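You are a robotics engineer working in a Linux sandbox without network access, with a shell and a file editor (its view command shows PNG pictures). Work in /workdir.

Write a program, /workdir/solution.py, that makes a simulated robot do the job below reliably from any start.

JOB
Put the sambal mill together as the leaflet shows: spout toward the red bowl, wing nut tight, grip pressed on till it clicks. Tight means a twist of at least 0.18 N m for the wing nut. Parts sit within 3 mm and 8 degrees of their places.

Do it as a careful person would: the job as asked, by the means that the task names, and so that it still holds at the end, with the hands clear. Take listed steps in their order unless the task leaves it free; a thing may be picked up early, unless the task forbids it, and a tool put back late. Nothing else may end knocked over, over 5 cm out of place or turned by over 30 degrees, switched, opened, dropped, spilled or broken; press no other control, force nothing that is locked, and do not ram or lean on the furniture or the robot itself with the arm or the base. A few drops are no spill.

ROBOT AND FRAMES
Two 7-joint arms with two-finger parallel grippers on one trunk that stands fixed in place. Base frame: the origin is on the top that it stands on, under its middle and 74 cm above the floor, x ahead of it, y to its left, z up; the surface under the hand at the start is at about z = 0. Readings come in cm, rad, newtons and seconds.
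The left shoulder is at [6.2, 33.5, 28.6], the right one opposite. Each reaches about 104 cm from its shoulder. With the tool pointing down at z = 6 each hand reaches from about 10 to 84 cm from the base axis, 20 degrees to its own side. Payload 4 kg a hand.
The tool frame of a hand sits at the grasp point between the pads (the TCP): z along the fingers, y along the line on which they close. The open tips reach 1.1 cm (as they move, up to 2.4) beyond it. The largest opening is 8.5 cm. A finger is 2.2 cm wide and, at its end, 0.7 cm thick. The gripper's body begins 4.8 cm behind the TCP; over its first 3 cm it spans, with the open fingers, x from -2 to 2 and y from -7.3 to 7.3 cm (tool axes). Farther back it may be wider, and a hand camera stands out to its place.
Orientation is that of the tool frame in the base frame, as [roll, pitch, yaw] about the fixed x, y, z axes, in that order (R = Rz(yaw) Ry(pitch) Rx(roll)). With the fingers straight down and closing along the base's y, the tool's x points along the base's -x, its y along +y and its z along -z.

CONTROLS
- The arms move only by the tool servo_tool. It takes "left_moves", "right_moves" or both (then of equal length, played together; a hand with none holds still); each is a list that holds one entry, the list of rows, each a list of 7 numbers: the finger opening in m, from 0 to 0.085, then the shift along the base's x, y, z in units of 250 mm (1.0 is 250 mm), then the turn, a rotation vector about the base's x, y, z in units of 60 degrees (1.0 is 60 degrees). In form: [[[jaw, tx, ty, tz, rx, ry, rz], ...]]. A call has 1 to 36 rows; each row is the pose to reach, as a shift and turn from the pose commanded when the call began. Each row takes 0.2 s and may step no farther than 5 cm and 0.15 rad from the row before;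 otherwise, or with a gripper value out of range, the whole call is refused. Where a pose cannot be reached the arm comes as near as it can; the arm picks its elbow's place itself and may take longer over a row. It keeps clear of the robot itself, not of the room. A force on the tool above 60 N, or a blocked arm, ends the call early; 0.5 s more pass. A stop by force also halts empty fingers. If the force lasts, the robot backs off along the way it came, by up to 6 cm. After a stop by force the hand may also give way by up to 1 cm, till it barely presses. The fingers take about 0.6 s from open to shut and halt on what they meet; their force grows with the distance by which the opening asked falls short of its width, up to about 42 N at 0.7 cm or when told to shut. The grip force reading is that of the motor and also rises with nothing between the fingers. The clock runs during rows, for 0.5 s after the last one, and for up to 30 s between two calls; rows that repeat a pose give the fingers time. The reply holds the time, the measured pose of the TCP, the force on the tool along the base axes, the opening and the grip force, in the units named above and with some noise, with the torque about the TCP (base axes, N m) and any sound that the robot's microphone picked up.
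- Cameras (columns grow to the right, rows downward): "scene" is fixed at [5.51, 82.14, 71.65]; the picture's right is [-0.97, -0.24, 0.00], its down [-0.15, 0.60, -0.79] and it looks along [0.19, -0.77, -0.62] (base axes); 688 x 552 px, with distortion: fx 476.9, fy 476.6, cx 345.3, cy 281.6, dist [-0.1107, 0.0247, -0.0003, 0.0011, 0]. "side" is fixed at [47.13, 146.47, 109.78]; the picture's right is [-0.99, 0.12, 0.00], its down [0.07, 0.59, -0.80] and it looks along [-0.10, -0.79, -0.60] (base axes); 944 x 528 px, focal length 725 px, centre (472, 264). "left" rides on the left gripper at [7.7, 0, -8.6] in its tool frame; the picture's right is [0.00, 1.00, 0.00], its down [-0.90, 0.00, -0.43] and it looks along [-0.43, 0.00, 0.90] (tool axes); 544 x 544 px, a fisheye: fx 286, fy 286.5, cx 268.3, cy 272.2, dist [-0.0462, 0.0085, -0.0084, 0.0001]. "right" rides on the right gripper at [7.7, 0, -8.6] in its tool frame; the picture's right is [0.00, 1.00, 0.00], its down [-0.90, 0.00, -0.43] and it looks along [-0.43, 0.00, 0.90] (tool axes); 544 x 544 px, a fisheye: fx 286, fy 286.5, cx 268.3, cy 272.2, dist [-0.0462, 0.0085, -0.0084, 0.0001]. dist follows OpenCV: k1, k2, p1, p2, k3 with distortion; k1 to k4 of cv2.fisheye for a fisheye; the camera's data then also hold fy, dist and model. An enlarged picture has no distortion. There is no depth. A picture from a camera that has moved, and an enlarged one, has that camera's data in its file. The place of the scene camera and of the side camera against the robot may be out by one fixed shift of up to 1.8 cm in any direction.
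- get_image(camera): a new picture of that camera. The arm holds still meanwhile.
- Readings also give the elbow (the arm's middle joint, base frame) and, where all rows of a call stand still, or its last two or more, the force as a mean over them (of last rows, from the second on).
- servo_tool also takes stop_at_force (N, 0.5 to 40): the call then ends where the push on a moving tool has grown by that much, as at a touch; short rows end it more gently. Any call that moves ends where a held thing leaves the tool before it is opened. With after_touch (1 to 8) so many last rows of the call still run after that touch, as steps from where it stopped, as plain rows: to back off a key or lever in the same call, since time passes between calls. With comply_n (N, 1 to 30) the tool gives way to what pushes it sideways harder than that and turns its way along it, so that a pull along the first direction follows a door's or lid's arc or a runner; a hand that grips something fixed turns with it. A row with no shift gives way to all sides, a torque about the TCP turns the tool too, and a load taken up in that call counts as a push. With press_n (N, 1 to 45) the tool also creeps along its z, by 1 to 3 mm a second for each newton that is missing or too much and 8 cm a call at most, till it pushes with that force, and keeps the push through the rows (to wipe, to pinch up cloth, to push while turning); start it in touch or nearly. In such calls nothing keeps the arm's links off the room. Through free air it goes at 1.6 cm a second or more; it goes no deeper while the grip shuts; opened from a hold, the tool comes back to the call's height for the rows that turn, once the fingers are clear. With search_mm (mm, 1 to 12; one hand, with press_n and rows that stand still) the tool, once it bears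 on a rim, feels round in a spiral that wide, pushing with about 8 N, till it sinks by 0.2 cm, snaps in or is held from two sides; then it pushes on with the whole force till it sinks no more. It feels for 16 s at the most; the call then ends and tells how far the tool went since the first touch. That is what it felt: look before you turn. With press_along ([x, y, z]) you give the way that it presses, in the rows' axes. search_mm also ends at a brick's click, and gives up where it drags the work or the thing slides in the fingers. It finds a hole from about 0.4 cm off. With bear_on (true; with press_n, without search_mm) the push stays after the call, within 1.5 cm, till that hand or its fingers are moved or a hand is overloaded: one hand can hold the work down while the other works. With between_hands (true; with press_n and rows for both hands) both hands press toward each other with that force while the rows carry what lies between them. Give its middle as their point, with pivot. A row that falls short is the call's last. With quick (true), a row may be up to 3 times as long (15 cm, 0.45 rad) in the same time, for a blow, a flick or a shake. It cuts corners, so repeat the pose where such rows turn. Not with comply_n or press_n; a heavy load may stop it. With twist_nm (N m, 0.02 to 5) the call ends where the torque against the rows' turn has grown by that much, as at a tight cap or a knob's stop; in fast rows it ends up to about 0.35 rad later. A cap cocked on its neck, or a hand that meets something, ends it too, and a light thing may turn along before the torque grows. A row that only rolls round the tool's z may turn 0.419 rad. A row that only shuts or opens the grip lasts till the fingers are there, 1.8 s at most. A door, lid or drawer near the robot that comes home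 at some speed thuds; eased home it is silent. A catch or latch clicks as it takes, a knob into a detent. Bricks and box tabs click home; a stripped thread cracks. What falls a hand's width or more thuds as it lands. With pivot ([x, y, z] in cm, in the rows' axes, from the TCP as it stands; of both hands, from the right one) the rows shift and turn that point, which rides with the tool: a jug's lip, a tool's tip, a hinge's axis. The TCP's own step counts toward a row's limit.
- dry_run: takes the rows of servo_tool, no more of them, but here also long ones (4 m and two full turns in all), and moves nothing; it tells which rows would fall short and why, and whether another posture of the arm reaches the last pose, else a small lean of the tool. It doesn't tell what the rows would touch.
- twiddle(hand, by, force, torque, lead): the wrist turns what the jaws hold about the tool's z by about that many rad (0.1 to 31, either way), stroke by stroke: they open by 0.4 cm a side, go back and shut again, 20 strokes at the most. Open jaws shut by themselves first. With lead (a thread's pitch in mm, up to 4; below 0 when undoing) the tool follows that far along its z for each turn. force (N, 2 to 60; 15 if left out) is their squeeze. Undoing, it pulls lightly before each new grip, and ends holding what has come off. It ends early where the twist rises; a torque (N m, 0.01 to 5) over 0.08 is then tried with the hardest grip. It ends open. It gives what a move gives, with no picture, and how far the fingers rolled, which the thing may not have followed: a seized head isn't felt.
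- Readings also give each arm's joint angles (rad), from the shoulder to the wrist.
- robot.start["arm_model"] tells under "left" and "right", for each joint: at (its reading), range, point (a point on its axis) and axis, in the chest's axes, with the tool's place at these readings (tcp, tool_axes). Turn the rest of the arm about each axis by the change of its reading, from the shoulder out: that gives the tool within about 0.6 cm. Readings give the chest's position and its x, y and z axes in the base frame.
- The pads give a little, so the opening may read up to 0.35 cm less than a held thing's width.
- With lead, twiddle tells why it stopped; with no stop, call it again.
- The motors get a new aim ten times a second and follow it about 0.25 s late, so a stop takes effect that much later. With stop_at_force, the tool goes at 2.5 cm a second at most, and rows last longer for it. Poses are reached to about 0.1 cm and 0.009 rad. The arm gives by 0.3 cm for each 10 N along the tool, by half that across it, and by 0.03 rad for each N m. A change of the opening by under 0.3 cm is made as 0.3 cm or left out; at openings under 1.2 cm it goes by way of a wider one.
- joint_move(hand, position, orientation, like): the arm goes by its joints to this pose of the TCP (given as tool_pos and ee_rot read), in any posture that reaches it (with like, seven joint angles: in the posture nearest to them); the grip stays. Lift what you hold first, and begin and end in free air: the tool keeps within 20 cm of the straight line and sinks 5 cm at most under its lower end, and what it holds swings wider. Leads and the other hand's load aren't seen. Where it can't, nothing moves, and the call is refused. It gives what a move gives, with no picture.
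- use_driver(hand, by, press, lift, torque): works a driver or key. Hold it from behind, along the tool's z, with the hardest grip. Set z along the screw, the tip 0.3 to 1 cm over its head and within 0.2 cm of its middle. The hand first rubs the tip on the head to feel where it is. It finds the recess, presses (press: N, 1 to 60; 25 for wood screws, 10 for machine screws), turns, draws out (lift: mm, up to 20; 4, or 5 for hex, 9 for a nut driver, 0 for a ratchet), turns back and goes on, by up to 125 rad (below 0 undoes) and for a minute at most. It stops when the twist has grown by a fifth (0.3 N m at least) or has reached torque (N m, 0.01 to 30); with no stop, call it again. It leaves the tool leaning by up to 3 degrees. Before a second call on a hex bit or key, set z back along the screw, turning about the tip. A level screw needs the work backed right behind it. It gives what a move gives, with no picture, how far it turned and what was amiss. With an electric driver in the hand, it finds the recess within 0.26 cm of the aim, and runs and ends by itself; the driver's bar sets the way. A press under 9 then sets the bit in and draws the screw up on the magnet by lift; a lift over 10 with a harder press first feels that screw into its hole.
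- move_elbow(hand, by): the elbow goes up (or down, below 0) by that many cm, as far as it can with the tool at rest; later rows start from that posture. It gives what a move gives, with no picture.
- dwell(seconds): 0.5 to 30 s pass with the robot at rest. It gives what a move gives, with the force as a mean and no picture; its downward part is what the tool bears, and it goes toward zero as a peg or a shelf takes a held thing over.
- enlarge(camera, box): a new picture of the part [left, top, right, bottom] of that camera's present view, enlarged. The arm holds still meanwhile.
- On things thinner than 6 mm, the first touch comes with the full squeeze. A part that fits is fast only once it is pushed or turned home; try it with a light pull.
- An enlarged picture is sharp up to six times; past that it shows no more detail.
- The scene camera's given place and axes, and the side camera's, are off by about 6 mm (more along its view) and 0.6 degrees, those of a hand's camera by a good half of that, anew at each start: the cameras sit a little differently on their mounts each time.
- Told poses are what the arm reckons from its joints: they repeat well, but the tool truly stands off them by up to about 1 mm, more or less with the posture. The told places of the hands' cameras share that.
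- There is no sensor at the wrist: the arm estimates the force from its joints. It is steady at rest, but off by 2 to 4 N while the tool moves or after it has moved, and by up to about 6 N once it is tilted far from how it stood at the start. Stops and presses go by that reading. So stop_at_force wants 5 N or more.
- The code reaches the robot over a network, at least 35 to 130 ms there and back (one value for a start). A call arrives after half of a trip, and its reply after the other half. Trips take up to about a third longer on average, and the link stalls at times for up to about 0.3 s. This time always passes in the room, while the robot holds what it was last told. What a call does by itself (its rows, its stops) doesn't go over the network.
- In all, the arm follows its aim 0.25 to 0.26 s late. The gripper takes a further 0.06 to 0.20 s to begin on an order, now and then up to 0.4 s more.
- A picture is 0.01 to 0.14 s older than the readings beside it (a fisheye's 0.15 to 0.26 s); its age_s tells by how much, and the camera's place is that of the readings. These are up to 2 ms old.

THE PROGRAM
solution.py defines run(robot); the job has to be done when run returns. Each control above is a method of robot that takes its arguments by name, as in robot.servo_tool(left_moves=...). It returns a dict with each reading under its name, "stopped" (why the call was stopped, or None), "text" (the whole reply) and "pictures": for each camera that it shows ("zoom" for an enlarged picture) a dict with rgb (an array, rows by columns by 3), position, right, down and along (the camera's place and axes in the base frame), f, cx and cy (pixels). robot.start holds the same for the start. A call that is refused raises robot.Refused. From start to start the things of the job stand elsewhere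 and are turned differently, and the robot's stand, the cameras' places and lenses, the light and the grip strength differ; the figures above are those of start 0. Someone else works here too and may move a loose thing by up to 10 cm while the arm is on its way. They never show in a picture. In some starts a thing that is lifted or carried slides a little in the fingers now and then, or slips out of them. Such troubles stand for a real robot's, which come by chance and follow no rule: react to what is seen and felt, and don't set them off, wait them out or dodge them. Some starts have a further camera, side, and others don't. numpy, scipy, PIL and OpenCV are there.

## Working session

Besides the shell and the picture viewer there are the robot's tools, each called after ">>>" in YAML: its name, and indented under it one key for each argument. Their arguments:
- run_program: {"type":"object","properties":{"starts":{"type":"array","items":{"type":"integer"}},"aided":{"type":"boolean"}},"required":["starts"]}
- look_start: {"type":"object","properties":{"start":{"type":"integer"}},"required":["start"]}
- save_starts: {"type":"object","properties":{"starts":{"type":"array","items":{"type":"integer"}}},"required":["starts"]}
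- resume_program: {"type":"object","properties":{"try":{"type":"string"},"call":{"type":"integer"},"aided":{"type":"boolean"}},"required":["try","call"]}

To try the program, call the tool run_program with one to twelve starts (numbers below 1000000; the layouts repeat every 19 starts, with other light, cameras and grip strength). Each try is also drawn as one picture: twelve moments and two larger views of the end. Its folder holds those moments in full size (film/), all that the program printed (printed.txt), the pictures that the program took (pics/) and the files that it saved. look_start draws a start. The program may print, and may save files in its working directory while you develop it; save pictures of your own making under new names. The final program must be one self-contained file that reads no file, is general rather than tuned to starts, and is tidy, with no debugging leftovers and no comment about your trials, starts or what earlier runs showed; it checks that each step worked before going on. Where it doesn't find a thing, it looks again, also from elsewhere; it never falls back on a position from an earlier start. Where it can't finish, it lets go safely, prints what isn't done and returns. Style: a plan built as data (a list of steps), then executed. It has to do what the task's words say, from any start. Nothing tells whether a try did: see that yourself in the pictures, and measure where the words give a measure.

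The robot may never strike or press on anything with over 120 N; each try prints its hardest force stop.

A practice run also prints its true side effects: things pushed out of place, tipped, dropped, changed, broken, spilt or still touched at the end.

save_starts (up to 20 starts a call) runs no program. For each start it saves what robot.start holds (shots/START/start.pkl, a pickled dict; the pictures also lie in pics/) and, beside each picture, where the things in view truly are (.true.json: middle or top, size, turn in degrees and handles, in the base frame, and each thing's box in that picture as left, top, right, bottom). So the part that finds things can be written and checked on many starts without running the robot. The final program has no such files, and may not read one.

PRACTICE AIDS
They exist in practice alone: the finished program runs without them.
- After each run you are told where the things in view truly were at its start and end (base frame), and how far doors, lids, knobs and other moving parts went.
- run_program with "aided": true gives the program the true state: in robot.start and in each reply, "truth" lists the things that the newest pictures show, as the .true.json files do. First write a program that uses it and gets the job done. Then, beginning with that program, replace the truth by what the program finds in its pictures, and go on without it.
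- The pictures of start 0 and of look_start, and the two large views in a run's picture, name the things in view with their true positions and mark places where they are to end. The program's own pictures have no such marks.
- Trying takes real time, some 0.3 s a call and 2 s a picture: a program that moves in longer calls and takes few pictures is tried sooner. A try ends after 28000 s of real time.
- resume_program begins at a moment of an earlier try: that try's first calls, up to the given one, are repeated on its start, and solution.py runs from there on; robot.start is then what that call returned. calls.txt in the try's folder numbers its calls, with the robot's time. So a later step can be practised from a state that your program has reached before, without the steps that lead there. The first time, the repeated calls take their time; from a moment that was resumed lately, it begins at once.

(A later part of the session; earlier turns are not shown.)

```bash
cd /workdir; cat src/85_moves.py; cat src/95_plan.py
```

```text
# ---------------------------------------------------------------- picking parts up and putting them down

BACK_OFF = 9.0
SPARE, LOOSE = 1.5, 0.8       # how much wider than the part the jaws open, to take it and to leave it
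TOUCH = 7.0                   # the force that counts as meeting something


@dataclass
class Transfer:
    """A way to take a part from where it is to a goal."""
    hand: Hand
    hold: Hold
    start: np.ndarray     # the joints just short of the part


def backed(tools, distance):
    return tools @ frame((0, 0, -distance))


def rate_puts(cell, hand, part, hold, goals, rise, onto, swing=0.0):
    """Judge coming down on each goal from rise above, turning by swing there, and backing off."""
    tools = goals @ hold.tool
    path = [shifted(tools, rise * UP), shifted(tools, rise / 2 * UP), tools, backed(tools, BACK_OFF)]
    path += [goals @ frame(yaw=turn) @ hold.tool for turn in np.linspace(0, swing, 1 + int(np.ceil(abs(swing) / 0.7)))[1:]]
    return rate_moves(hand.arm, np.stack(path, 1), hand_balls(hold.width + LOOSE), [TABLE] + cell.obstacles(onto),
                      cell.surroundings([part] + onto) + [hand.other.arm.column])


def can_put(cell, hand, goals, rise, swing):
    """Whether the held part can be put on the mill at one of the goals."""
    hold = Hold(inverse(hand.held), hand.span, 0)
    return rate_puts(cell, hand, hand.part, hold, goals, rise, cell.mounted, swing)[1].any()


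def plan_transfer(cell, part, choices, goals, rise, onto, swing=0.0):
    """The best hand and hold to take the part to one of the goals, or None."""
    place = cell.places[part]
    under = [PEG_BOARD] * (part in (SPACER, WASHER)) + cell.mounted * cell.on_post(place)
    best = (0.0, None)
    for hand, width in itertools.product(cell.hands, sorted({hold.width for hold in choices})):
        some = [hold for hold in choices if hold.width == width]
        tools = place @ np.array([hold.tool for hold in some])
        picks = np.stack([backed(tools, BACK_OFF), backed(tools, BACK_OFF / 2), tools, shifted(tools, BACK_OFF * UP)], 1)
        starts, merit = rate_moves(hand.arm, picks, hand_balls(width + SPARE), [TABLE] + cell.obstacles(under),
                                   cell.surroundings([part] + under) + [hand.other.arm.column])
        merit = (merit > 0) * (merit + 6 - [hold.cost for hold in some] - 1.5 * np.minimum(cell.shunned(hand, starts), 2))
        for k in np.argsort(-merit):
            if merit[k] <= 0 or merit[k] + 3 <= best[0] + 0.15:
                break
            end = rate_puts(cell, hand, part, some[k], goals, rise, onto, swing)[1].max(initial=0)
            if end > 0 and merit[k] + end > best[0]:
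                best = (merit[k] + end, Transfer(hand, some[k], starts[k]))
    return best[1]


def sight(cell, hand, part):
    """Measure where a loose part stands, and make sure that it is still there."""
    place, screens = cell.places[part], cell.screens(part)
    can_turn = bool(part.period or abs(place[2, 2]) < 0.99)
    view = hand.look(np.vstack([apply(shifted(place, by), part.outline()) for by in ((1, 1, 0), (-1, -1, 0))]))
    fit = refine(part.shape, place, [view], (1, 1, 0.03, 0, 0, 0.2 * can_turn), 0.6, screens)
    if fit.support < 0.5:
        cell.lose(part)
        raise Trouble(f"the {part.name} is no longer where it was")
    cell.places[part] = shifted(fit.pose, (place[2, 3] - fit.pose[2, 3]) * UP)


def grasp(cell, part, transfer):
    """Close in on the part, looking again on the way, and shut the fingers on it."""
    hand, hold = transfer.hand, transfer.hold
    cell.make_room(hand)
    hand.set_jaw(hold.width + SPARE)
    cell.failed.append((hand, transfer.start))
    cell.travel(hand, transfer.start)
    hand.call("dwell", seconds=0.5)
    for back in (5.5, 2.5, 0.0):
        sight(cell, hand, part)
        hand.go(backed(cell.places[part] @ hold.tool, back), 0.4, stop_at_force=TOUCH + 2)
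    sight(cell, hand, part)
    hand.set_jaw(hold.width - 1.0)
    hand.part, hand.held, hand.span, hand.doubtful = part, inverse(hand.pose) @ cell.places.pop(part), hold.width, False
    hand.check_grip()
    cell.failed.pop()
    return hand


def pick_up(cell, part, transfer):
    lift(cell, grasp(cell, part, transfer))
    return transfer.hand


def lift(cell, hand):
    """Raise the held part off the table, or off the post that it is on."""
    threaded = cell.on_post(hand.load)
    rise = SPINDLE_TOP + 3 - hand.load[2, 3] if threaded else BACK_OFF
    if threaded:
        done = hand.shift(max(rise, 0) * UP, 0.4, stop_at_force=20)
    else:
        done = hand.shift(2.0 * UP, 0.5) and hand.shift((rise - 2.0) * UP, 2.0)
    hand.check_grip()
    if not done:
        raise Trouble(f"the {hand.part.name} did not come up: {hand.stopped}")


def lower(hand, height, pace=0.2):
    """Lower the held part to a height or until it meets something; give the height that it has then."""
    hand.shift((height - hand.load[2, 3]) * UP, pace, stop_at_force=TOUCH)
    hand.check_grip()
    return hand.load[2, 3]


def let_go(cell, hand, place):
    """Open the fingers and back away from the part, which stays at place."""
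    part, hand.part = hand.part, None
    cell.places[part] = place
    hand.set_jaw(hand.span + LOOSE)
    back_away(hand)


def back_away(hand):
    hand.shift(-BACK_OFF * hand.pose[:3, 2], 1.5)


def hover(cell, hand, goals, rise, onto, swing=0.0):
    """Carry the held part to rise above the best of the goals; give that goal."""
    joints, merit = rate_puts(cell, hand, hand.part, Hold(inverse(hand.held), hand.span, 0), goals, rise, onto, swing)
    if not merit.any():
        raise Trouble(f"the {hand.part.name} cannot be put there as it is held")
    cell.travel(hand, joints[merit.argmax()])
    hand.check_grip()
    return goals[merit.argmax()]


def free_spots(cell, part, near, rests):
    """Poses for the part, resting in the given ways, on clear and easily reached places of the table."""
    spots = FLOOR_PLAN[::8, ::8][table_round(cell.places[MILL], 12)[::8, ::8]]
    reach = np.array([np.linalg.norm(spots[:, :2] - hand.arm.shoulder[:2], axis=1) for hand in cell.hands])
    spots = spots[(reach.min(axis=0) > 14) & np.any((reach > 31) & (reach < 58), axis=0)]
    room = np.min([obstacle(spots + z * UP) for obstacle in cell.surroundings([part]) for z in (1, 8)], axis=0)
    room -= max(np.linalg.norm(apply(rest, part.outline())[:, :2], axis=1).max() for rest in rests)
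    order = np.argsort(np.linalg.norm(spots - near, axis=1) - 8 * np.minimum(room, 8))
    return np.reshape([frame(spots[k], yaw) @ rest for k in order[room[order] > 2][:6] for yaw in AROUND[::2] for rest in rests],
                      (-1, 4, 4))


def ways_to_rest(part, pose):
    """Groups of ways to leave a part on the table, the best first: upright, about to fall upright, on its side, as it is."""
    tilt = tilt_of(pose) / DEG
    tips = [[(0, 0)]] + [[(turn, 0), (-turn, 0), (0, turn), (0, -turn)] for turn in (20, 32, 45, 90) if turn < tilt - 40]
    groups = [[part.resting(*tip) for tip in group] for group in tips]
    return groups + [[part.resting(*tip) for tip in part.falls]] * bool(tilt > 45)


def set_down(cell, hand, goals):
    """Put the held part on the table, at one of the goals."""
    part, goal = hand.part, hover(cell, hand, goals, 5.0, [])
    lower(hand, goal[2, 3] + 2.5, 0.5)
    if lower(hand, goal[2, 3] - 0.15, 0.15) > goal[2, 3] + 2.4:
        raise Trouble(f"the {part.name} met something above the table")
    let_go(cell, hand, goal)
    if hand.doubtful or tilt_of(goal) > 0.1:
        cell.lose(part)


def put_aside(cell, hand):
    """Put the held part down wherever that can be done."""
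    cell.make_room(hand)
    hold = Hold(inverse(hand.held), hand.span, 0)
    for rests in ways_to_rest(hand.part, frame(pitch=np.pi)):
        spots = free_spots(cell, hand.part, hand.load[:3, 3], rests)
        if rate_puts(cell, hand, hand.part, hold, spots, 5.0, [])[1].any():
            return set_down(cell, hand, spots)
    raise Trouble(f"there is no place to put the {hand.part.name} down")


def stage(cell, part):
    """Move a part to where it is easier to take; one that has fallen over is set upright, or nearer to that."""
    place = cell.places[part]
    for rests in ways_to_rest(part, place):
        spots = free_spots(cell, part, place[:3, 3], rests)
        transfer = plan_transfer(cell, part, [*part.holds, *part.spare_holds], spots, 5.0, [])
        if transfer:
            return set_down(cell, pick_up(cell, part, transfer), spots)
    raise Trouble(f"neither hand can get at the {part.name}")


def take(cell, part, goals, rise, swing=0.0):
    """Get the part into a hand so that it can be put at one of the goals, by way of the table if need be."""
    for hand in cell.hands:
        if hand.part is part:
            if not hand.doubtful and can_put(cell, hand, goals, rise, swing):
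                return hand
            put_aside(cell, hand)
    for _ in range(5):
        find(cell, part)
        transfer = plan_transfer(cell, part, part.holds, goals, rise, cell.mounted, swing)
        if transfer:
            return pick_up(cell, part, transfer)
        stage(cell, part)
    raise Trouble(f"the {part.name} cannot be taken in a way that suits the mill")


# ---------------------------------------------------------------- the job

@dataclass
class Step:
    what: str
    action: object
    seat: Seat = None


NUT_SEAT = Seat(NUT, frame(19.46 * UP), swing=-205 * DEG)
GRIP_SEAT = Seat(GRIP, frame(CRANK_PIN + UP), base=CRANK, post=CRANK, top=3.0, drop=0.8)
PLAN = [
    Step("mill and parts found", survey),
    Step("pan on the boss, spout toward the bowl", slide_on, Seat(PAN, frame(5.5 * UP, 90 * DEG))),
    Step("lower burr on the boss", slide_on, Seat(LOWER_BURR, frame(5.86 * UP), swing=70 * DEG)),
    Step("brass spacer in the lower burr", slide_on, Seat(SPACER, frame(8.56 * UP), drop=0.8)),
    Step("upper burr on the spacer", slide_on, Seat(UPPER_BURR, frame(9.16 * UP, 90 * DEG))),
    Step("hopper on the upper burr", slide_on, Seat(HOPPER, frame(10.76 * UP))),
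    Step("crank on the upper burr's hexagon", slide_on, Seat(CRANK, frame(7.8 * UP, 180 * DEG), base=UPPER_BURR)),
    Step("nylon washer on the crank", slide_on, Seat(WASHER, frame(18.56 * UP))),
    Step("wing nut started on the thread", start_nut, NUT_SEAT),
    Step("wing nut tight", tighten_nut, NUT_SEAT),
    Step("grip on the crank's pin", slide_on, GRIP_SEAT),
    Step("grip pressed home", press_grip, GRIP_SEAT),
]
TRIES = 7


def recover(cell):
    """Get both hands into free air after a step went wrong."""
    for hand in cell.hands:
        if hand.part in cell.mounted:
            let_go(cell, hand, hand.load)
        elif hand.gripping:
            if hand.load[2, 3] < 5 or cell.on_post(hand.load):
                lift(cell, hand)
        else:
            if hand.part:
                cell.lose(hand.part, hand.load)
                hand.part = None
                hand.set_jaw(hand.span + LOOSE)
            if hand.pose[2, 3] < 12:
                back_away(hand)


def clear_hands(cell):
    """Put down whatever is still held, and take the hands away."""
    for hand in sorted(cell.hands, key=lambda hand: hand.part is None):
        try:
            recover(cell)
            if hand.part:
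                put_aside(cell, hand)
            cell.park(hand)
        except Trouble as trouble:
            print(f"Clearing the {hand.side} hand: {trouble}")


def run(robot):
    cell = Cell(robot)
    number, failures, troubled = 0, [0] * len(PLAN), False
    while number < len(PLAN) and failures[number] < TRIES:
        step = PLAN[number]
        try:
            if troubled:
                recover(cell)
            step.action(cell, step.seat)
            number, troubled = number + 1, False
            cell.failed.clear()
        except Trouble as trouble:
            print(f"{step.what}: {trouble}")
            failures[number], troubled = failures[number] + 1, True
            cell.failed += [(hand, hand.joints) for hand in cell.hands]
            number = min([number] + [k for k, earlier in enumerate(PLAN) if earlier.seat and earlier.seat.part not in cell.mounted])
    clear_hands(cell)
    print("Not done: " + "; ".join(step.what for step in PLAN[number:]) if number < len(PLAN) else "The mill is assembled.")
```

```bash
cd /workdir; cat src/00_head.py src/40_parts.py src/60_hand.py
```

```text
"""Assemble the sambal mill as its leaflet shows.

The hand cameras find the mill and its parts by fitting edge models. Each part
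is then picked up, measured in the fingers, lined up with the spindle (or the
crank pin), lowered until it is seated, and checked. The job is the list PLAN
near the end of this file. Lengths are in cm, angles in rad, poses are 4x4.
"""
import itertools
import re
from dataclasses import dataclass, field

import cv2
import numpy as np
from scipy import ndimage
from scipy.sparse import csgraph
from scipy.spatial.transform import Rotation

DEG = np.pi / 180
UP = np.array([0.0, 0.0, 1.0])
AROUND = np.arange(24) * 15 * DEG


class Trouble(Exception):
    """A step did not work out; it may be tried again."""


class NoWay(Trouble):
    """An arm cannot get to where it should."""


# ---------------------------------------------------------------- the mill and its parts
# Each thing's frame lies on its axis, at its underside. The mill's y points at the bowl.

# Colours are ranges of log red/green and of log blue/green, less those of the table; so shadows hardly matter.
GREY, YELLOW, BROWN = ((-0.2, 0.1), (0.04, 0.3)), ((0, 0.6), (-1.5, -0.15)), ((0.16, 1), (-0.5, 0.1))
GREEN, BLUE = ((-2, -0.2), (-1, 0.12)), ((-2, -0.2), (0.2, 2))
RED, PURPLE = ((0.45, 3), (-1, 0.25)), ((0.25, 2), (0.3, 2))
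SPECK = ((-0.2, 0.16), (-0.15, 0.3), (0.035, 9))     # no colour, but fine detail


@dataclass(eq=False)
class Thing:
    name: str
    colour: tuple
    shape: Shape
    bulk: list               # drums (x, radius, bottom, top, perhaps a bore) that enclose it
    period: float = 0.0      # the turn about z after which it is the same; 0 if it is round
    box: tuple = None        # the corners of a box that belongs to its bulk
    falls: tuple = ()        # (pitch, roll) in degrees of the ways that it may lie other than upright
    level: float = 0.7       # the height at which its colour shows best

    def obstacles(self, pose):
        return ([drum(pose @ frame((x, 0, 0)), *size) for x, *size in self.bulk]
                + ([box(pose, *self.box)] if self.box else []))

    def resting(self, pitch=0, roll=0):
        """Its pose on the table, tipped by so many degrees, with its middle over the origin."""
        pose = frame(pitch=pitch * DEG, roll=roll * DEG)
        points = apply(pose, np.vstack([solid.edges(99 * UP, 1.0)[:, 0] for solid in self.shape.solids + self.shape.plain]))
        return shifted(pose, -np.r_[(points.min(axis=0) + points.max(axis=0))[:2] / 2, points[:, 2].min()])

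    def balls(self):
        return np.array([(x, 0, (bottom + top) / 2, np.hypot(radius, (top - bottom) / 2))
                         for x, radius, bottom, top, *_ in self.bulk])

    def outline(self):
        """Points round the thing."""
        corners = grid(*zip(*self.box)) if self.box else []
        return np.array(corners + [(x + radius * np.cos(a), radius * np.sin(a), z) for x, radius, *heights in self.bulk
                                   for z in heights[:2] for a in np.arange(8) * np.pi / 4])

    def turns(self, step=15 * DEG):
        """The turns about z that leave it as it is."""
        return np.arange(0, 2 * np.pi - 1e-6, self.period or step)


@dataclass(eq=False, kw_only=True)
class Part(Thing):
    holds: list
    spare_holds: list = ()   # good only for moving it to a better place


@dataclass
class Hold:
    tool: np.ndarray         # in the part's frame
    width: float
    cost: float


def holds(at, width, yaws, lean=0, back=0.0, aside=0.0, cost=0.0):
    """Holds that touch the point at with the pads' point back from the tips and aside from the middle."""
    return [Hold(pointing_down(at, yaw * DEG, lean * DEG) @ frame((-aside, 0, back - fingertip(width))), width, cost)
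            for yaw in yaws]


def leaning(at, width, yaws, leans=(18, -18, 32, -32, -46, -58), cost=0.3):
    """Holds that lean either way, with the lower corner of the fingertips just beside the point at."""
    return [hold for lean in leans for yaw in yaws
            for hold in holds(apply(frame(at, yaw * DEG), (0.25 / np.tan(lean * DEG), 0, 0)), width, [yaw], lean,
                              aside=1.1 * np.sign(lean), cost=cost + abs(lean) / 50)]


def tumbling(at, width, yaws, back=0.6, leans=(35, 50, 65, 115, 130, 145)):
    """Holds for a fallen part, from above and from below in its own frame."""
    return [hold for lean in leans for sign in (1, -1) for aside in (0, 0.6, -0.6)
            for hold in holds(at, width, yaws, sign * lean, back, aside, cost=1 + abs(aside))]


def on_wall(some, at, slope, yaws):
    """Holds moved from the origin to a sloping wall at the point at, and to other places round the part's axis."""
    return [Hold(frame(yaw=yaw * DEG) @ frame(at, roll=-slope * DEG) @ hold.tool, hold.width, hold.cost)
            for hold in some for yaw in yaws]


ORIGIN = (0, 0, 0)
ALL_ROUND = range(0, 360, 15)
SIXTH = 60 * DEG
SPINDLE_TOP = 20.85
CRANK_PIN = np.array([10.0, 0, 0])
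HEX_TURN = frame(yaw=np.pi / 2)

MILL = Thing(
    "mill base", GREEN,
    Shape([block((-5.9, -6.37, 0), (5.9, 6.37, 0.9)), tube(0, 3.4, 4.9, 5.5),
           Turned([(0, 5.5), (0.955, 5.5), (0.955, 7.9), (0.83, 8.1), (0, 8.1)], 6, HEX_TURN),
           Turned([(0, 8.1), (0.4, 8.1), (0.4, 20.62), (0.24, SPINDLE_TOP), (0, SPINDLE_TOP)], soft=(2,))]
          + [tube(0, 0.48, 0.9, 1.36, sides=6, at=frame(at, np.pi / 2)) for at in grid((-4.7, 4.7), (-5.32, 5.32), [0])],
          plain=[Turned([(0, 0.9), (3.3, 0.9), (1.9, 2.2), (1.9, 4.9), (0, 4.9)])]),
    [(0, 3.4, 0, 5.5), (0, 1.1, 0, 8.1), (0, 0.4, 0, SPINDLE_TOP)], np.pi, ((-5.9, -6.4, 0), (5.9, 6.4, 1.4)))

PAN = Part(
    "spouted pan", GREY,
    Shape([Turned([(0, 0), (5.26, 0), (5.51, 2.38), (5.26, 2.38), (5.0, 0.36), (0, 0.36)], notch=1.5),
           block((5.0, -1.33, 0), (9.2, 1.33, 0.34))]
          + [Slab([(5.2, 0), (9.2, 0), (9.2, 1.0), (5.2, 2.3)], 1.33 * y, 1.6 * y) for y in (-1, 1)],
          holes=[tube(0, 1.0, 0, 0.36, sides=6)], plain=[block((-1.5, -1.5, 0), (5.1, 1.5, 0.36))]),
    [(0, 5.5, 0, 2.4, 4.9), (0, 5.3, 0, 0.4), (7.6, 2.3, 0, 2.0)], 2 * np.pi, falls=[(180, 0)],
    holds=on_wall(holds(ORIGIN, 0.4, [0, 180]) + leaning(ORIGIN, 0.4, [0, 180], (18, -18), 0),
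                  (0, 5.2, 0.6), 6, range(-30, 211, 15))
    + holds((8.4, 0, 0.15), 3.2, [0], 10, aside=1.1, cost=0.8) + holds((8.2, 0, 0.15), 3.2, [0], 25, aside=1.1, cost=1),
    spare_holds=on_wall(leaning(ORIGIN, 0.4, [0, 180], (-32, -46)), (0, 5.2, 0.6), 6, range(-30, 211, 30))
    + leaning((7.6, 0, 0.15), 3.2, [0, 180]) + tumbling((7.6, 0, 0.8), 3.2, [0, 180], 1.0, (130, 145, 155)))

LOWER_BURR = Part(
    "lower burr", GREY, Shape([Turned([(0.45, 0), (2.8, 0), (2.8, 3.0), (1.18, 3.0), (1.18, 2.7), (0.45, 2.7)])]),
    [(0, 2.8, 0, 3.0)], falls=[(90, 0), (180, 0)],
    holds=holds((0, 0, 1.9), 5.5, ALL_ROUND, 39, back=1.0) + holds((0, 0, 1.9), 5.5, ALL_ROUND, -39, back=1.0, cost=0.5),
    spare_holds=holds((0, 0, 0.6), 5.5, ALL_ROUND) + leaning((0, 0, 0.6), 5.5, ALL_ROUND[::2])
    + tumbling((0, 0, 1.5), 5.5, range(0, 360, 45)))

SPACER = Part(
    "brass spacer", YELLOW, Shape([tube(0.45, 1.1, 0, 0.6)]), [(0, 1.1, 0, 0.6)], falls=[(90, 0)],
    holds=holds((0, 0, 0.3), 2.15, ALL_ROUND, 39, back=0.5, aside=0.5) + leaning((0, 0, -0.1), 2.15, ALL_ROUND, (39, -39)),
    spare_holds=holds((0, 0, 0.12), 2.15, ALL_ROUND) + leaning((0, 0, 0.1), 2.15, ALL_ROUND[::2]))

UPPER_BURR = Part(
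    "upper burr", GREY,
    Shape([Turned([(0, 0), (2.8, 0), (2.8, 1.6), (2.255, 1.6), (2.255, 2.4), (1.25, 2.4), (1.25, 7.8), (0, 7.8)]),
           tube(0, 0.805, 7.8, 9.4, sides=6)], holes=[tube(0, 0.45, 0, 9.4)]),
    [(0, 2.8, 0, 2.4), (0, 1.25, 2.4, 6), (0, 1.25, 6, 9.4)], SIXTH, falls=[(104, 0)],
    holds=holds((0, 0, 5.6), 2.5, ALL_ROUND) + leaning((0, 0, 4.8), 2.5, ALL_ROUND, (32, -32, -50, -70)))

HOPPER = Part(
    "hopper", GREY,
    Shape([Turned([(2.35, 0), (2.71, 0), (2.71, 2.0), (4.82, 5.3), (4.82, 5.8), (4.51, 5.8), (4.51, 5.3), (2.35, 2.1)])]),
    [(0, 2.8, 0, 2.0), (0, 3.9, 2.0, 3.8), (0, 4.82, 3.8, 5.8)], falls=[(68, 0), (180, 0)], level=4.5,
    holds=on_wall(holds(ORIGIN, 0.7, [0, 180]), (0, 3.6, 3.8), 30, ALL_ROUND),
    spare_holds=tumbling((0, 0, 1.0), 5.4, range(0, 360, 45)))

CRANK = Part(
    "crank", GREEN,
    Shape([tube(0, 1.54, 0, 1.6), block((1.0, -0.7, 0), (9.5, 0.7, 1.0)), tube(0, 1.18, 0, 1.0, at=frame(CRANK_PIN)),
           Turned([(0, 1.0), (0.4, 1.0), (0.4, 2.82), (0.29, 3.0), (0, 3.0)], at=frame(CRANK_PIN), soft=(2,))],
          holes=[tube(0, 0.842, 0, 1.6, sides=6)]),
    [(0, 1.55, 0, 1.6), *[(x, 0.95, 0, 1.0) for x in np.arange(2, 9, 1.3)], (10, 1.2, 0, 1.0), (10, 0.4, 0, 3.0)],
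    2 * np.pi, falls=[(0, 90), (0, -90), (-7, 180)],
    holds=holds((3.1, 0, 0.15), 1.6, [0, 180]) + leaning((3.4, 0, 0.15), 1.6, [0, 180], (18, -18, 32, -32)),
    spare_holds=leaning((4.8, 0, 0.15), 1.6, [0, 180]) + leaning((0, 0, 0.15), 2.9, [-30, 30, 150, 210], cost=1.0)
    + leaning((10, 0, 1.15), 0.8, ALL_ROUND[::2], cost=1.5)
    + [hold for slope in (90, -90) for hold in on_wall(holds(ORIGIN, 1.0, [0, 180], back=0.3), (4.5, 0, 0.5), slope, [0])])

WASHER = Part(
    "nylon washer", SPECK, Shape([tube(0.45, 1.46, 0, 0.9)]), [(0, 1.46, 0, 0.9)], falls=[(90, 0)],
    holds=holds((0, 0, 0.15), 2.9, ALL_ROUND), spare_holds=leaning((0, 0, 0.15), 2.9, ALL_ROUND[::2]))

WING = [(0.8, 0.17), (1.6, 0.4), (2.02, 1.77), (1.85, 2.08), (1.18, 2.08), (0.78, 1.4)]
NUT = Part(
    "wing nut", SPECK,
    Shape([tube(0.43, 0.9, 0, 1.4)] + [Slab(WING, -0.17, 0.17, frame(yaw=yaw)) for yaw in (0, np.pi)]),
    [(0, 0.9, 0, 1.4), (-1.4, 0.65, 0, 2.1), (1.4, 0.65, 0, 2.1)], np.pi, falls=[(0, 90), (18, 90), (-18, 90)],
    holds=holds((0, 0, 0.3), 1.8, [0, 180]),
    spare_holds=leaning((0, 0, 0.15), 1.8, [0, 180, -20, 20, 160, 200]) + leaning((0, 0, 0.6), 4.0, [90, 270], cost=0.8)
    + tumbling((0, 0, 1.77), 4.0, [90, 270], 0.4, (35, 50, 65)))

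GRIP = Part(
    "crank grip", BROWN,
    Shape([Turned([(0, 0), (1.18, 0), (1.19, 2.0), (1.5, 4.54), (1.26, 5.55), (1.0, 5.8), (0, 5.8)], soft=(2, 3, 4, 5))]),
    [(0, 1.2, 0, 2.8), (0, 1.5, 2.8, 5.8)], falls=[(86, 0)],
    holds=holds((0, 0, 2.9), 3.0, ALL_ROUND) + leaning((0, 0, 3.2), 3.0, ALL_ROUND, (18, -18, 32, -32)),
    spare_holds=leaning((0, 0, 3.2), 3.0, ALL_ROUND, (-46, -58, -70)) + tumbling((0, 0, 4.0), 3.0, [0, 180], 0.4, (35, 50, 65)))

PARTS = [PAN, LOWER_BURR, SPACER, UPPER_BURR, HOPPER, CRANK, WASHER, NUT, GRIP]

BOWL = Thing(
    "red bowl", RED,
    Shape([Turned([(0, 0), (2.6, 0), (4.0, 1.8), (4.55, 4.1), (4.2, 4.1), (3.7, 1.9), (2.4, 0.4), (0, 0.4)], soft=(2, 5, 6))]),
    [(0, 4.6, 0, 4.1)], level=2.5)

PEGS = [(-2.8, 0, 1.6), (2.8, 0, 1.6)]      # where the spacer and the washer wait on the board
PEG_BOARD = Thing("peg board", BLUE, Shape([block((-5.5, -2.5, 0), (5.5, 2.5, 0.7))]),
                  [(x, 0.7, 0, z) for x, _, z in PEGS], np.pi, ((-5.5, -2.5, 0), (5.5, 2.5, 0.7)))

TUB = Shape([block((-9.8, -6.8, 7), (9.8, 6.8, 8))], plain=[block((-9.5, -6.5, 0), (9.5, 6.5, 7))])
TUBS = [Thing(name, colour, TUB, [], np.pi, ((-10.3, -7.3, 0), (10.3, 7.3, 8)), level=8.0)
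        for name, colour in (("chilli tub", RED), ("shallot tub", PURPLE))]

LEAFLET = Thing("leaflet", GREY, Shape([Slab([(0, 0.1), (14.9, 26.4), (14.95, 26.4)], -21, 21)]), [], 2 * np.pi,
                ((6, -21.5, 0), (26, 21.5, 11)))


# ---------------------------------------------------------------- moving a hand

class Hand:
    """One arm with its gripper and camera."""

    def __init__(self, robot, side, readings):
        self.robot, self.side, self.readings = robot, side, readings
        self.arm = Arm(robot.start, side)
        self.lens = Lens(robot.start["pictures"][side])
        self.jaw = OPEN
        self.aim = self.pose[:3, 3]
        self.stopped = None
        self.sounds = []
        self.other = None
        self.part = None          # what the fingers hold
        self.held = None          # its pose in the tool frame
        self.span = 0.0           # its width between the fingers
        self.doubtful = False     # whether it has to be put down and taken afresh

    def read(self, name):
        return np.array(self.readings[f"{self.side}_{name}"], float)

    @property
    def pose(self):
        roll, pitch, yaw = self.read("ee_rot")
        return frame(self.read("tool_pos"), yaw, pitch, roll)

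    @property
    def joints(self):
        return self.read("joint angles")

    @property
    def width(self):
        return float(self.read("width"))

    @property
    def carried(self):
        """The balls that ride on the tool."""
        load = [carry(self.held, self.part.balls())] if self.part else []
        return np.vstack([hand_balls(self.width)] + load)

    @property
    def load(self):
        """The pose of the held part."""
        return self.pose @ self.held

    @property
    def gripping(self):
        return self.part is not None and max(self.span - 0.5, 0.08) < self.width < self.span + 0.5

    def check_grip(self):
        if not self.gripping:
            raise Trouble(f"the {self.part.name} is not properly in the fingers")

    def call(self, control, **arguments):
        try:
            reply = getattr(self.robot, control)(**arguments)
        except self.robot.Refused as refusal:
            raise Trouble(f"the {self.side} arm refused: {refusal}") from None
        self.readings.update(reply)
        self.stopped = reply["stopped"]
        self.sounds += re.findall(r"heard: (.*)", reply["text"])
        return reply

    def play(self, steps, **options):
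        """Run rows, each a shift (cm) and a turn (rad) from where the call begins."""
        rows = [[self.jaw / 100, *map(float, np.r_[step[:3] / 25, step[3:] / (60 * DEG)])] for step in steps]
        self.call("servo_tool", **{f"{self.side}_moves": [rows]}, **options)
        self.note_aim(None if "press_n" in options else self.aim + steps[-1][:3])

    def note_aim(self, aim):
        """Keep track of the commanded place; after a stop or a press it is where the tool stands."""
        here = self.pose[:3, 3]
        self.aim = here if aim is None or self.stopped or np.linalg.norm(aim - here) > 0.25 else aim

    def shift(self, step, pace=3.0, **options):
        """Go straight by a shift and turn, at pace cm a row; tell whether the whole way was gone."""
        step = np.r_[step, np.zeros(6 - len(step))]
        count = int(np.ceil(max(np.linalg.norm(step[:3]) / pace, np.linalg.norm(step[3:]) / 0.12, 1)))
        for done in range(0, count, 36):
            self.play(np.arange(1, min(36, count - done) + 1)[:, None] * step / count, **options)
            if self.stopped:
                return False
        return True

    def go(self, goal, pace=3.0, **options):
        """Go straight to a pose, and make up once for a miss."""
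        for _ in range(2):
            step = np.r_[goal[:3, 3] - self.aim, difference(self.pose, goal)[3:]]
            arrived = self.shift(step, pace, **options)
            miss = np.linalg.norm(goal[:3, 3] - self.pose[:3, 3])
            if miss < 0.14 or not arrived:
                break
            self.aim = self.pose[:3, 3]
        if miss > 0.4 or not arrived:
            raise Trouble(f"the {self.side} hand did not get to its place ({self.stopped or 'it fell short'})")

    def set_jaw(self, opening):
        self.jaw = float(np.clip(opening, 0, OPEN))
        self.play(np.zeros((2, 6)))

    def swing(self, joints):
        """Go by the joints to a posture."""
        tool = self.arm.posture(joints)[2]
        self.call("joint_move", hand=self.side, position=[float(v) for v in tool[:3, 3]],
                  orientation=[float(v) for v in Rotation.from_matrix(tool[:3, :3]).as_euler("xyz")],
                  like=[float(v) for v in joints])
        self.note_aim(tool[:3, 3])

    def look(self, points=None):
        """The camera's whole view, or an enlarged one round the given points."""
        if points is None:
            picture = self.robot.get_image(camera=self.side)["pictures"][self.side]
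        else:
            camera = self.pose @ MOUNT @ self.lens.fix
            pixels = to_pixels(self.lens.data, apply(inverse(camera), points))
            size = np.array(self.lens.size)
            half = np.clip(np.ptp(pixels, axis=0).max() / 2 + 4, size.min() / 12, size.min() / 2)
            middle = np.clip((pixels.min(axis=0) + pixels.max(axis=0)) / 2, half, size - half)
            window = [int(v) for v in np.r_[middle - half, middle + half]]
            picture = self.robot.enlarge(camera=self.side, box=window)["pictures"]["zoom"]
        return self.view(picture)

    def view(self, picture):
        return View(picture, self.lens, self.width, [self.blockers])

    @property
    def blockers(self):
        """The parts of the robot, other than this gripper, that may stand before its camera."""
        return np.vstack([self.other.arm.balls(self.other.joints, self.other.width),
                          self.arm.balls(self.joints, self.width)[:16], TRUNK_BALLS])
```

```bash
cd /workdir; cat src/70_routes.py src/80_cell.py src/82_find.py
```

```text
# ---------------------------------------------------------------- routes through free air

JOINT_WEIGHTS = np.array([1, 1.5, 1, 1, 0.5, 0.5, 0.25])
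DICE = np.random.default_rng(0)


def leg_is_free(arm, start, goal, carried, obstacles):
    """Whether a straight joint move keeps its distance, and stays as near the direct line as the robot demands."""
    joints = along(start, goal, 3 + int(np.abs((goal - start) * (1, 1, 1, 1, 0.6, 0.6, 0.3)).max() / 0.03))
    path = arm.posture(joints)[2][:, :3, 3]
    if rod_distance(path, path[0], path[-1]).max() > 17 or path[:, 2].min() < path[[0, -1], 2].min() - 4:
        return False
    room = arm.clearance(joints, carried, obstacles)
    near_ends = np.min([room[k] + 0.3 * np.linalg.norm(path - path[k], axis=1) for k in (0, -1)], axis=0)
    return np.all(room > np.maximum(min(2.8, room[0], room[-1]), np.minimum(near_ends, 0.8)) - 0.3)


def find_route(arm, start, goal, carried, obstacles, extra=0, refused=()):
    """Postures to pass through, the goal last, with straight joint moves between them; none if there is no way.

    So many extra postures are drawn at random, and the refused moves are left out.
    """
    stops = [start, goal]
    for joints in (start, goal):
        tool = arm.posture(joints)[2]
        outward = unit((tool[:3, 3] - arm.shoulder) * (1, 1, 0))
        stops += [arm.joints(shifted(tool, out * outward + rise * UP))
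                  for rise in (0, 7, 15, 25, 35) for out in (0, 9, -10, -20)]
    for share in (0, 0.25, 0.5, 0.75, 1):
        between = start + share * (goal - start)
        for lift, bend in ((0.1, 1.3), (0.1, 1.7), (0.4, 1.0), (0.4, 1.5), (-0.15, 1.6), (-0.35, 1.7), (-0.2, 2.1)):
            stops.append(np.array([between[0], lift, 0, bend, 0, min(np.pi - lift - bend, 1.9), between[6]]))
    drawn = np.array(stops)[DICE.integers(len(stops), size=extra)] + DICE.normal(0, 0.15, (extra, 7)) / JOINT_WEIGHTS
    stops = np.vstack([stops, drawn])
    room, tools = arm.clearance(stops, carried, obstacles), arm.posture(stops)[2]
    upright = tools[:, 2, 2] < max(tools[:2, 2, 2].max(), -0.5) + 0.1
    usable = (np.arange(len(stops)) < 2) | (room > 1.5) & (arm.slack(stops) > 0.03) & upright
    stops = stops[usable]
    cost = 0.3 + np.linalg.norm((stops[:, None] - stops) * JOINT_WEIGHTS, axis=-1) ** (2 if extra else 1)
    for move in refused:
        cost[np.ix_(*(np.abs(stops - end).max(axis=1) < 0.05 for end in move))] = np.inf
    checked = set()
    while len(checked) < 200 + 2 * extra:
        lengths, previous = csgraph.dijkstra(cost, indices=0, return_predecessors=True)
        if not np.isfinite(lengths[1]):
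            break
        path = [1]
        while path[0] != 0:
            path.insert(0, previous[path[0]])
        for a, b in zip(path, path[1:]):
            if (a, b) not in checked:
                checked.add((a, b))
                if not leg_is_free(arm, stops[a], stops[b], carried, obstacles):
                    cost[a, b] = np.inf
                    break
        else:
            return [*stops[path[1:-1]], goal]
    return []


def rate_moves(arm, tools, carried, close, others):
    """Judge straight moves, each a row of tool poses: give the first joints and a merit, above 0 if it can be done.

    The hand may come close to some obstacles; it should keep away from the others.
    """
    best, merit = np.zeros((len(tools), 7)), np.zeros(len(tools))
    for swivel in (0, 0.3, -0.3, 0.65, -0.65):
        joints = arm.joints(tools, swivel)
        miss = np.linalg.norm(arm.posture(joints)[2][..., :3, 3] - tools[..., :3, 3], axis=-1).max(axis=1)
        jump = np.abs(np.diff(joints, axis=1, prepend=joints[:, :1])).max(axis=(1, 2))
        slack = arm.slack(joints).min(axis=1)
        worth = np.flatnonzero((miss < 0.05) & (jump < 1.0) & (slack > 0.07) & (merit < 2.6 - abs(swivel)))
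        if not len(worth):
            continue
        touch, room = (arm.clearance(joints[worth], carried, group).min(axis=1) for group in (close, others))
        score = 1 + np.minimum(room / 2.5, 1) + np.minimum(slack[worth] / 0.35, 1) - abs(swivel)
        better = (touch > 0.05) & (room > 0.3) & (score > merit[worth])
        best[worth[better]], merit[worth[better]] = joints[worth[better], 0], score[better]
    return best, merit


def viewpoints(target, azimuths, elevations, distances, aims=(0, 15, -15)):
    """Tool poses from which the camera looks at the target, off its axis by one of the aims."""
    poses = []
    for azimuth, elevation, distance, aim in itertools.product(azimuths, elevations, distances, aims):
        tool = pointing_down((0, 0, 0), azimuth, (64.5 - elevation + aim) * DEG)
        eye = target + distance * frame(yaw=azimuth, pitch=-elevation * DEG)[:3, 0]
        poses.append(shifted(tool, eye - (tool @ MOUNT)[:3, 3]))
    return np.array(poses)


# ---------------------------------------------------------------- the two hands and what they know

TABLE = wall(np.zeros(3), UP)
LENS_DOUBT = (0.3, 0.3, 0.3, 0.006, 0.006, 0.006)


class Cell:
    """The robot's hands, and where everything round them is."""

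    def __init__(self, robot):
        self.robot = robot
        readings = dict(robot.start)
        self.hands = [Hand(robot, side, readings) for side in ("left", "right")]
        self.hands[0].other, self.hands[1].other = self.hands[::-1]
        self.fixtures = list(TRUNK)
        self.places = {}
        self.mounted = [MILL]
        self.last_seen = {}
        self.searching = False    # whether things may stand on the table that are not among the places
        self.failed = []          # (hand, joints) from which a pick or a look came to nothing
        self.twist = 0.0          # what the wing nut has been found to bear

    def posts(self):
        """The feet of the spindle and of the crank's pin."""
        return [self.places[MILL][:3, 3]] + ([apply(self.places[CRANK], CRANK_PIN)] if CRANK in self.mounted else [])

    def on_post(self, place):
        """Whether a part at this place is on or over a post."""
        return bool(place[2, 3] > 4 and any(np.linalg.norm(place[:2, 3] - post[:2]) < 3 for post in self.posts()))

    def lose(self, part, place=None):
        self.last_seen[part] = self.places.pop(part, place)
        self.mounted = [thing for thing in self.mounted if thing is not part]

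    def shunned(self, hand, joints):
        """How near these postures are to those from which something came to nothing."""
        return sum(np.exp(-np.sum((joints - old) ** 2, axis=1)) for other, old in self.failed if other is hand)

    def obstacles(self, things):
        return [obstacle for thing in things if thing in self.places for obstacle in thing.obstacles(self.places[thing])]

    def surroundings(self, without=()):
        return (self.fixtures + [padded(TABLE, 9.5)] * self.searching
                + self.obstacles(thing for thing in self.places if thing not in without))

    def screens(self, thing):
        """The shapes that may hide the thing's edges."""
        found = [(other.shape, pose) for other, pose in self.places.items() if other is not thing
                 and (thing not in self.places or np.linalg.norm(pose[:2, 3] - self.places[thing][:2, 3]) < 16)]
        return found + [(hand.part.shape, hand.load) for hand in self.hands if hand.part not in (None, thing)]

    def travel(self, hand, joints):
        """Take a hand through free air to a posture."""
        if np.abs(joints - hand.joints).max() < 0.01:
            return
        obstacles = [TABLE] + self.surroundings() + hand.other.arm.obstacles(hand.other.joints)
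        refused = []
        for attempt, extra in enumerate((0, 120, 120, 300) + (120, 300) * 4):
            if attempt > 3 + len(refused):
                break
            for posture in find_route(hand.arm, hand.joints, joints, hand.carried, obstacles, extra, refused):
                try:
                    hand.swing(posture)
                except Trouble:
                    refused.append((hand.joints, posture))
                    break
                if hand.stopped:
                    raise Trouble(f"the {hand.side} arm was stopped: {hand.stopped}")
                if posture is joints:
                    return
        raise NoWay(f"the {hand.side} arm has no free way")

    def park(self, hand):
        """Take a hand high up and to its own side."""
        side = np.sign(hand.arm.shoulder[1])
        tools = np.array([[frame(hand.arm.shoulder, side * turn * DEG) @ pointing_down((out, 0, 14), 0)]
                          for turn in (25, 0, 50, 75, -15, 100) for out in (32, 24)])
        joints, merit = rate_moves(hand.arm, tools, hand.carried, [TABLE], [padded(o, 4) for o in self.surroundings()])
        if not merit.any():
            raise NoWay(f"the {hand.side} arm has no room to wait in")
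        self.travel(hand, joints[np.argmax((merit > 0) * (merit + 3 - np.arange(len(merit)) * 0.15))])

    def make_room(self, hand):
        """Get the other hand out of this one's way."""
        try:
            self.park(hand.other)
        except NoWay:
            self.park(hand)
            self.park(hand.other)

    def take_view(self, hand, tools, merits, avoid=()):
        """Go to the best of some viewpoints that can be reached."""
        obstacles = self.surroundings() + hand.other.arm.obstacles(hand.other.joints) + list(avoid)
        order = np.argsort(-merits)
        for first in range(0, len(order), 60):
            some = order[first:first + 60]
            joints, merit = rate_moves(hand.arm, tools[some, None], hand.carried, [padded(TABLE, 4)],
                                       [padded(obstacle, 2) for obstacle in obstacles])
            effort = np.linalg.norm((joints - hand.joints) * JOINT_WEIGHTS, axis=1)
            for k in np.argsort(0.3 * effort + 4 * self.shunned(hand, joints) - merit - merits[some] - 99 * (merit > 0))[:4]:
                if merit[k] > 0:
                    try:
                        self.travel(hand, joints[k])
                    except NoWay:
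                        continue
                    hand.call("dwell", seconds=0.5)
                    return
        raise NoWay(f"the {hand.side} camera finds no place to look from")

    def calibrate(self, hand):
        """Find where the camera truly sits on the hand, from three views of the mill; give the whole views."""
        mill, close, wide = self.places[MILL], [], []
        towards = np.arctan2(*(mill[1::-1, 3] - hand.arm.shoulder[1::-1]))
        for turn, elevation in ((-100, 50), (0, 75), (100, 50)):
            turns = np.array([0, 15, -15, 30, -30, 50, -50])
            tools = viewpoints(apply(mill, (0, 0, 9)), towards + (turn + turns) * DEG,
                               (elevation, elevation + 12), (27, 34), [0])
            self.take_view(hand, tools, -0.1 * np.arange(len(tools)))
            close.append(hand.look(apply(mill, MILL.outline())))
            wide.append(hand.look())
        mill = search(MILL.shape, mill, close, 2.0, np.arange(-6, 7, 3) * DEG)[0]
        for slack in (1.2, 0.6, 0.3):
            fit = refine(MILL.shape, mill, close, slack=slack, camera_doubt=LENS_DOUBT)
            mill, hand.lens.fix = fit.pose, hand.lens.fix @ fit.fixes[0]
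        if fit.support < 0.55:
            hand.lens.fix = np.eye(4)
            raise Trouble("the mill base does not look as it should")
        self.places[MILL] = mill
        return wide

    def camera_over(self, points, anew=False):
        """A hand whose camera looks down on the points, moved there if need be; None if there is no such place."""
        points, target = points[::1 + len(points) // 150], points.mean(axis=0)
        things = [carry(place, thing.balls()) for thing, place in self.places.items()
                  if thing.bulk and np.linalg.norm(place[:2, 3] - target[:2]) > 5]

        def shares(tools, blockers):
            cameras, blockers = tools @ MOUNT, np.vstack([blockers] + things)
            rays = unit(points - cameras[:, None, :3, 3]) @ cameras[:, :3, :3]
            clear = [in_sight(camera[:3, 3], points, blockers) for camera in cameras]
            return np.mean((rays[..., 2] > 0.7) & (rays[..., 1] < 0.15) & clear, axis=1)

        free = sorted((hand for hand in self.hands if not hand.part), key=lambda hand: np.linalg.norm(hand.arm.shoulder - target))
        for hand in free:
            ray = (hand.pose @ MOUNT)[:3, 3] - target
            if not anew and np.linalg.norm(ray) < min(55, 1.35 * ray[2]) and shares(hand.pose[None], hand.blockers)[0] > 0.97:
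                return hand
        tools = viewpoints(target, AROUND[::2], (85, 65, 50), (40, 50), [0])
        for hand in free:
            try:
                self.make_room(hand)
                seen = shares(tools, np.vstack([hand.blockers[:-len(TRUNK_BALLS) - 9], TRUNK_BALLS]))
                self.take_view(hand, tools, 8 * seen - (tools @ MOUNT)[:, 2, 2])
                return hand
            except NoWay:
                continue
        return None


# ---------------------------------------------------------------- looking for things

def loose_parts(cell):
    return [part for part in PARTS if part not in cell.mounted + [hand.part for hand in cell.hands]]


def screens_near(cell, spot, without):
    return [(thing.shape, place) for thing, place in cell.places.items()
            if thing not in without and np.linalg.norm(place[:2, 3] - spot[:2]) < 22]


def read_board(cell, view):
    """See which of the small rings are on the peg board, be it on a peg or beside one."""
    board = cell.places[PEG_BOARD]
    screens = [(PEG_BOARD.shape, board)]
    for ring in (part for part in loose_parts(cell) if part in (SPACER, WASHER)):
        fit = match(ring, [board @ frame(peg) for peg in PEGS], 0.4, [view], screens)
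        if fit.support < SURE:
            fit = match(ring, [board @ frame((x, 0, 0.7)) for x in (-3, 3)], 3.0, [view], screens)
        if fit.support > SURE:
            cell.places[ring] = fit.pose


def identify(cell, wanted, patch, fallen):
    """Take an enlarged picture of a patch, and note which thing it is, if any; the grey parts are told apart by shape."""
    spot, extent = patch.mean(axis=0), np.ptp(patch, axis=0).max()
    corners = spot + np.array(grid((-1, 1), (-1, 1), [0])) * (0.5 * extent + 2.5)
    hand = cell.camera_over(patch + wanted.level * UP)
    if not hand:
        return
    view = hand.look(np.vstack([corners, corners + wanted.outline()[:, 2].max() * UP]))
    rivals = [part for part in loose_parts(cell) if part.colour is GREY and wanted.colour in (GREY, SPECK)]
    things = list(dict.fromkeys([wanted] + rivals))
    screens, best = screens_near(cell, spot, things), (0, None, None)
    for thing in things:
        tips = [(0, 0), *thing.falls] if fallen and thing is wanted else [(0, 0)]
        reach = np.clip(0.5 * extent - 0.25 * np.ptp(thing.outline(), axis=0)[:2].min(), 2, 6)
        fit = max((match(thing, [shifted(thing.resting(*tip), spot)], reach, [view], screens) for tip in tips),
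                  key=lambda fit: fit.support)
        explained = (fit.support - 0.45) * len(visible_edges(thing.shape, fit.pose, view, 0.1, screens)[0])
        if fit.support > SURE and explained > best[0]:
            best = (explained, thing, fit.pose)
    _, thing, pose = best
    if thing:
        cell.places[thing] = pose
    if thing is PEG_BOARD:
        read_board(cell, view)


def hunt(cell, things, views, zones, fallen=False):
    """Look for things in the views, and then from new places over one zone of the table after the other."""
    table = table_round(cell.places[MILL], 1.5)
    for obstacle in cell.fixtures + cell.obstacles([LEAFLET]) + [hand.arm.column for hand in cell.hands]:
        table &= obstacle(FLOOR_PLAN + UP) > 0.5
    tried = []
    for zone in zones:
        unseen = zone & table
        while True:
            for thing in things:
                for _ in range(4):
                    fresh = [] if thing in cell.places else [
                        patch for patch in patches(views, thing, table, cell.places) if not any(
                            other is thing and np.linalg.norm(patch.mean(axis=0) - spot) < 1.5 for other, spot in tried)]
                    if not fresh:
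                        break
                    tried.append((thing, fresh[0].mean(axis=0)))
                    identify(cell, thing, fresh[0], fallen)
            if all(thing in cell.places for thing in things):
                return
            unseen &= colour_votes(views, NUT, table, cell.places)[1] < 2
            target, share = densest(unseen, 20)
            if share < 0.08:
                break
            away = np.linalg.norm(FLOOR_PLAN - target, axis=-1)
            hand = cell.camera_over(FLOOR_PLAN[unseen & (away < 22)], anew=True)
            views += [hand.look()] if hand else []
            unseen &= away > 12


def survey(cell, _):
    """Find the mill and the room round it, calibrate the cameras on it, and find everything on the table."""
    views = []
    for turn in (0, 0.35, -0.7, 0.35):
        for hand in cell.hands:
            hand.shift((0, 0, 3 * abs(turn), 0, 0.5 * turn, turn))
            views.append(hand.look())
        mill = find_mill(views)
        if mill is not None:
            break
    else:
        raise Trouble("the mill and the red bowl are nowhere to be seen")
    cell.places = {MILL: mill, LEAFLET: find_leaflet(views, mill)}
    cell.fixtures, cell.searching = TRUNK + room_round(mill, cell.places[LEAFLET]), True
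    for hand in cell.hands:
        cell.make_room(hand)
        views += cell.calibrate(hand)
    hunt(cell, [*TUBS, BOWL, PEG_BOARD, CRANK, GRIP, PAN, HOPPER, UPPER_BURR, LOWER_BURR, NUT, SPACER, WASHER], views, [True])
    cell.searching = False


def look_on_post(cell, part, place):
    """See whether a part that was lost over a post has come to rest on it."""
    post = min(cell.posts(), key=lambda post: np.linalg.norm(post[:2] - place[:2, 3]))
    rests = [frame(post + height * UP) for height in ((2,) if post[2] > 1 else (7, 11, 15, 19))]
    points = np.vstack([apply(rest, part.outline()) for rest in rests])
    for hand in cell.hands:
        cell.make_room(hand)
        tools = viewpoints(points.mean(axis=0), AROUND, (35, 50), (34, 44), [0])
        cell.take_view(hand, tools, np.zeros(len(tools)))
        fit = match(part, rests, 2.0, [hand.look(points)], cell.screens(part), np.array([UP, 0 * UP, UP]))
        if fit.support > SURE:
            cell.places[part] = fit.pose
            return


def find(cell, part):
    """Make sure that a part's place is known, unless it is in a hand."""
    if part in cell.places or any(hand.part is part for hand in cell.hands):
        return
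    last = cell.last_seen.get(part, cell.places[MILL])
    away = np.linalg.norm(FLOOR_PLAN[..., :2] - last[:2, 3], axis=-1)
    cell.searching = True
    try:
        if cell.on_post(last):
            look_on_post(cell, part, last)
        things = [part]
        if part in (SPACER, WASHER):
            things.insert(0, PEG_BOARD)
            cell.lose(PEG_BOARD)
        if part not in cell.places:
            hand = cell.camera_over(FLOOR_PLAN[away < 12], anew=True)
            hunt(cell, things, [hand.look()] if hand else [], [away < 15, away < 35, True], fallen=True)
        if part not in cell.places and not cell.on_post(last):
            look_on_post(cell, part, last)
    finally:
        cell.searching = False
    if part not in cell.places:
        raise Trouble(f"the {part.name} is nowhere to be seen")
```

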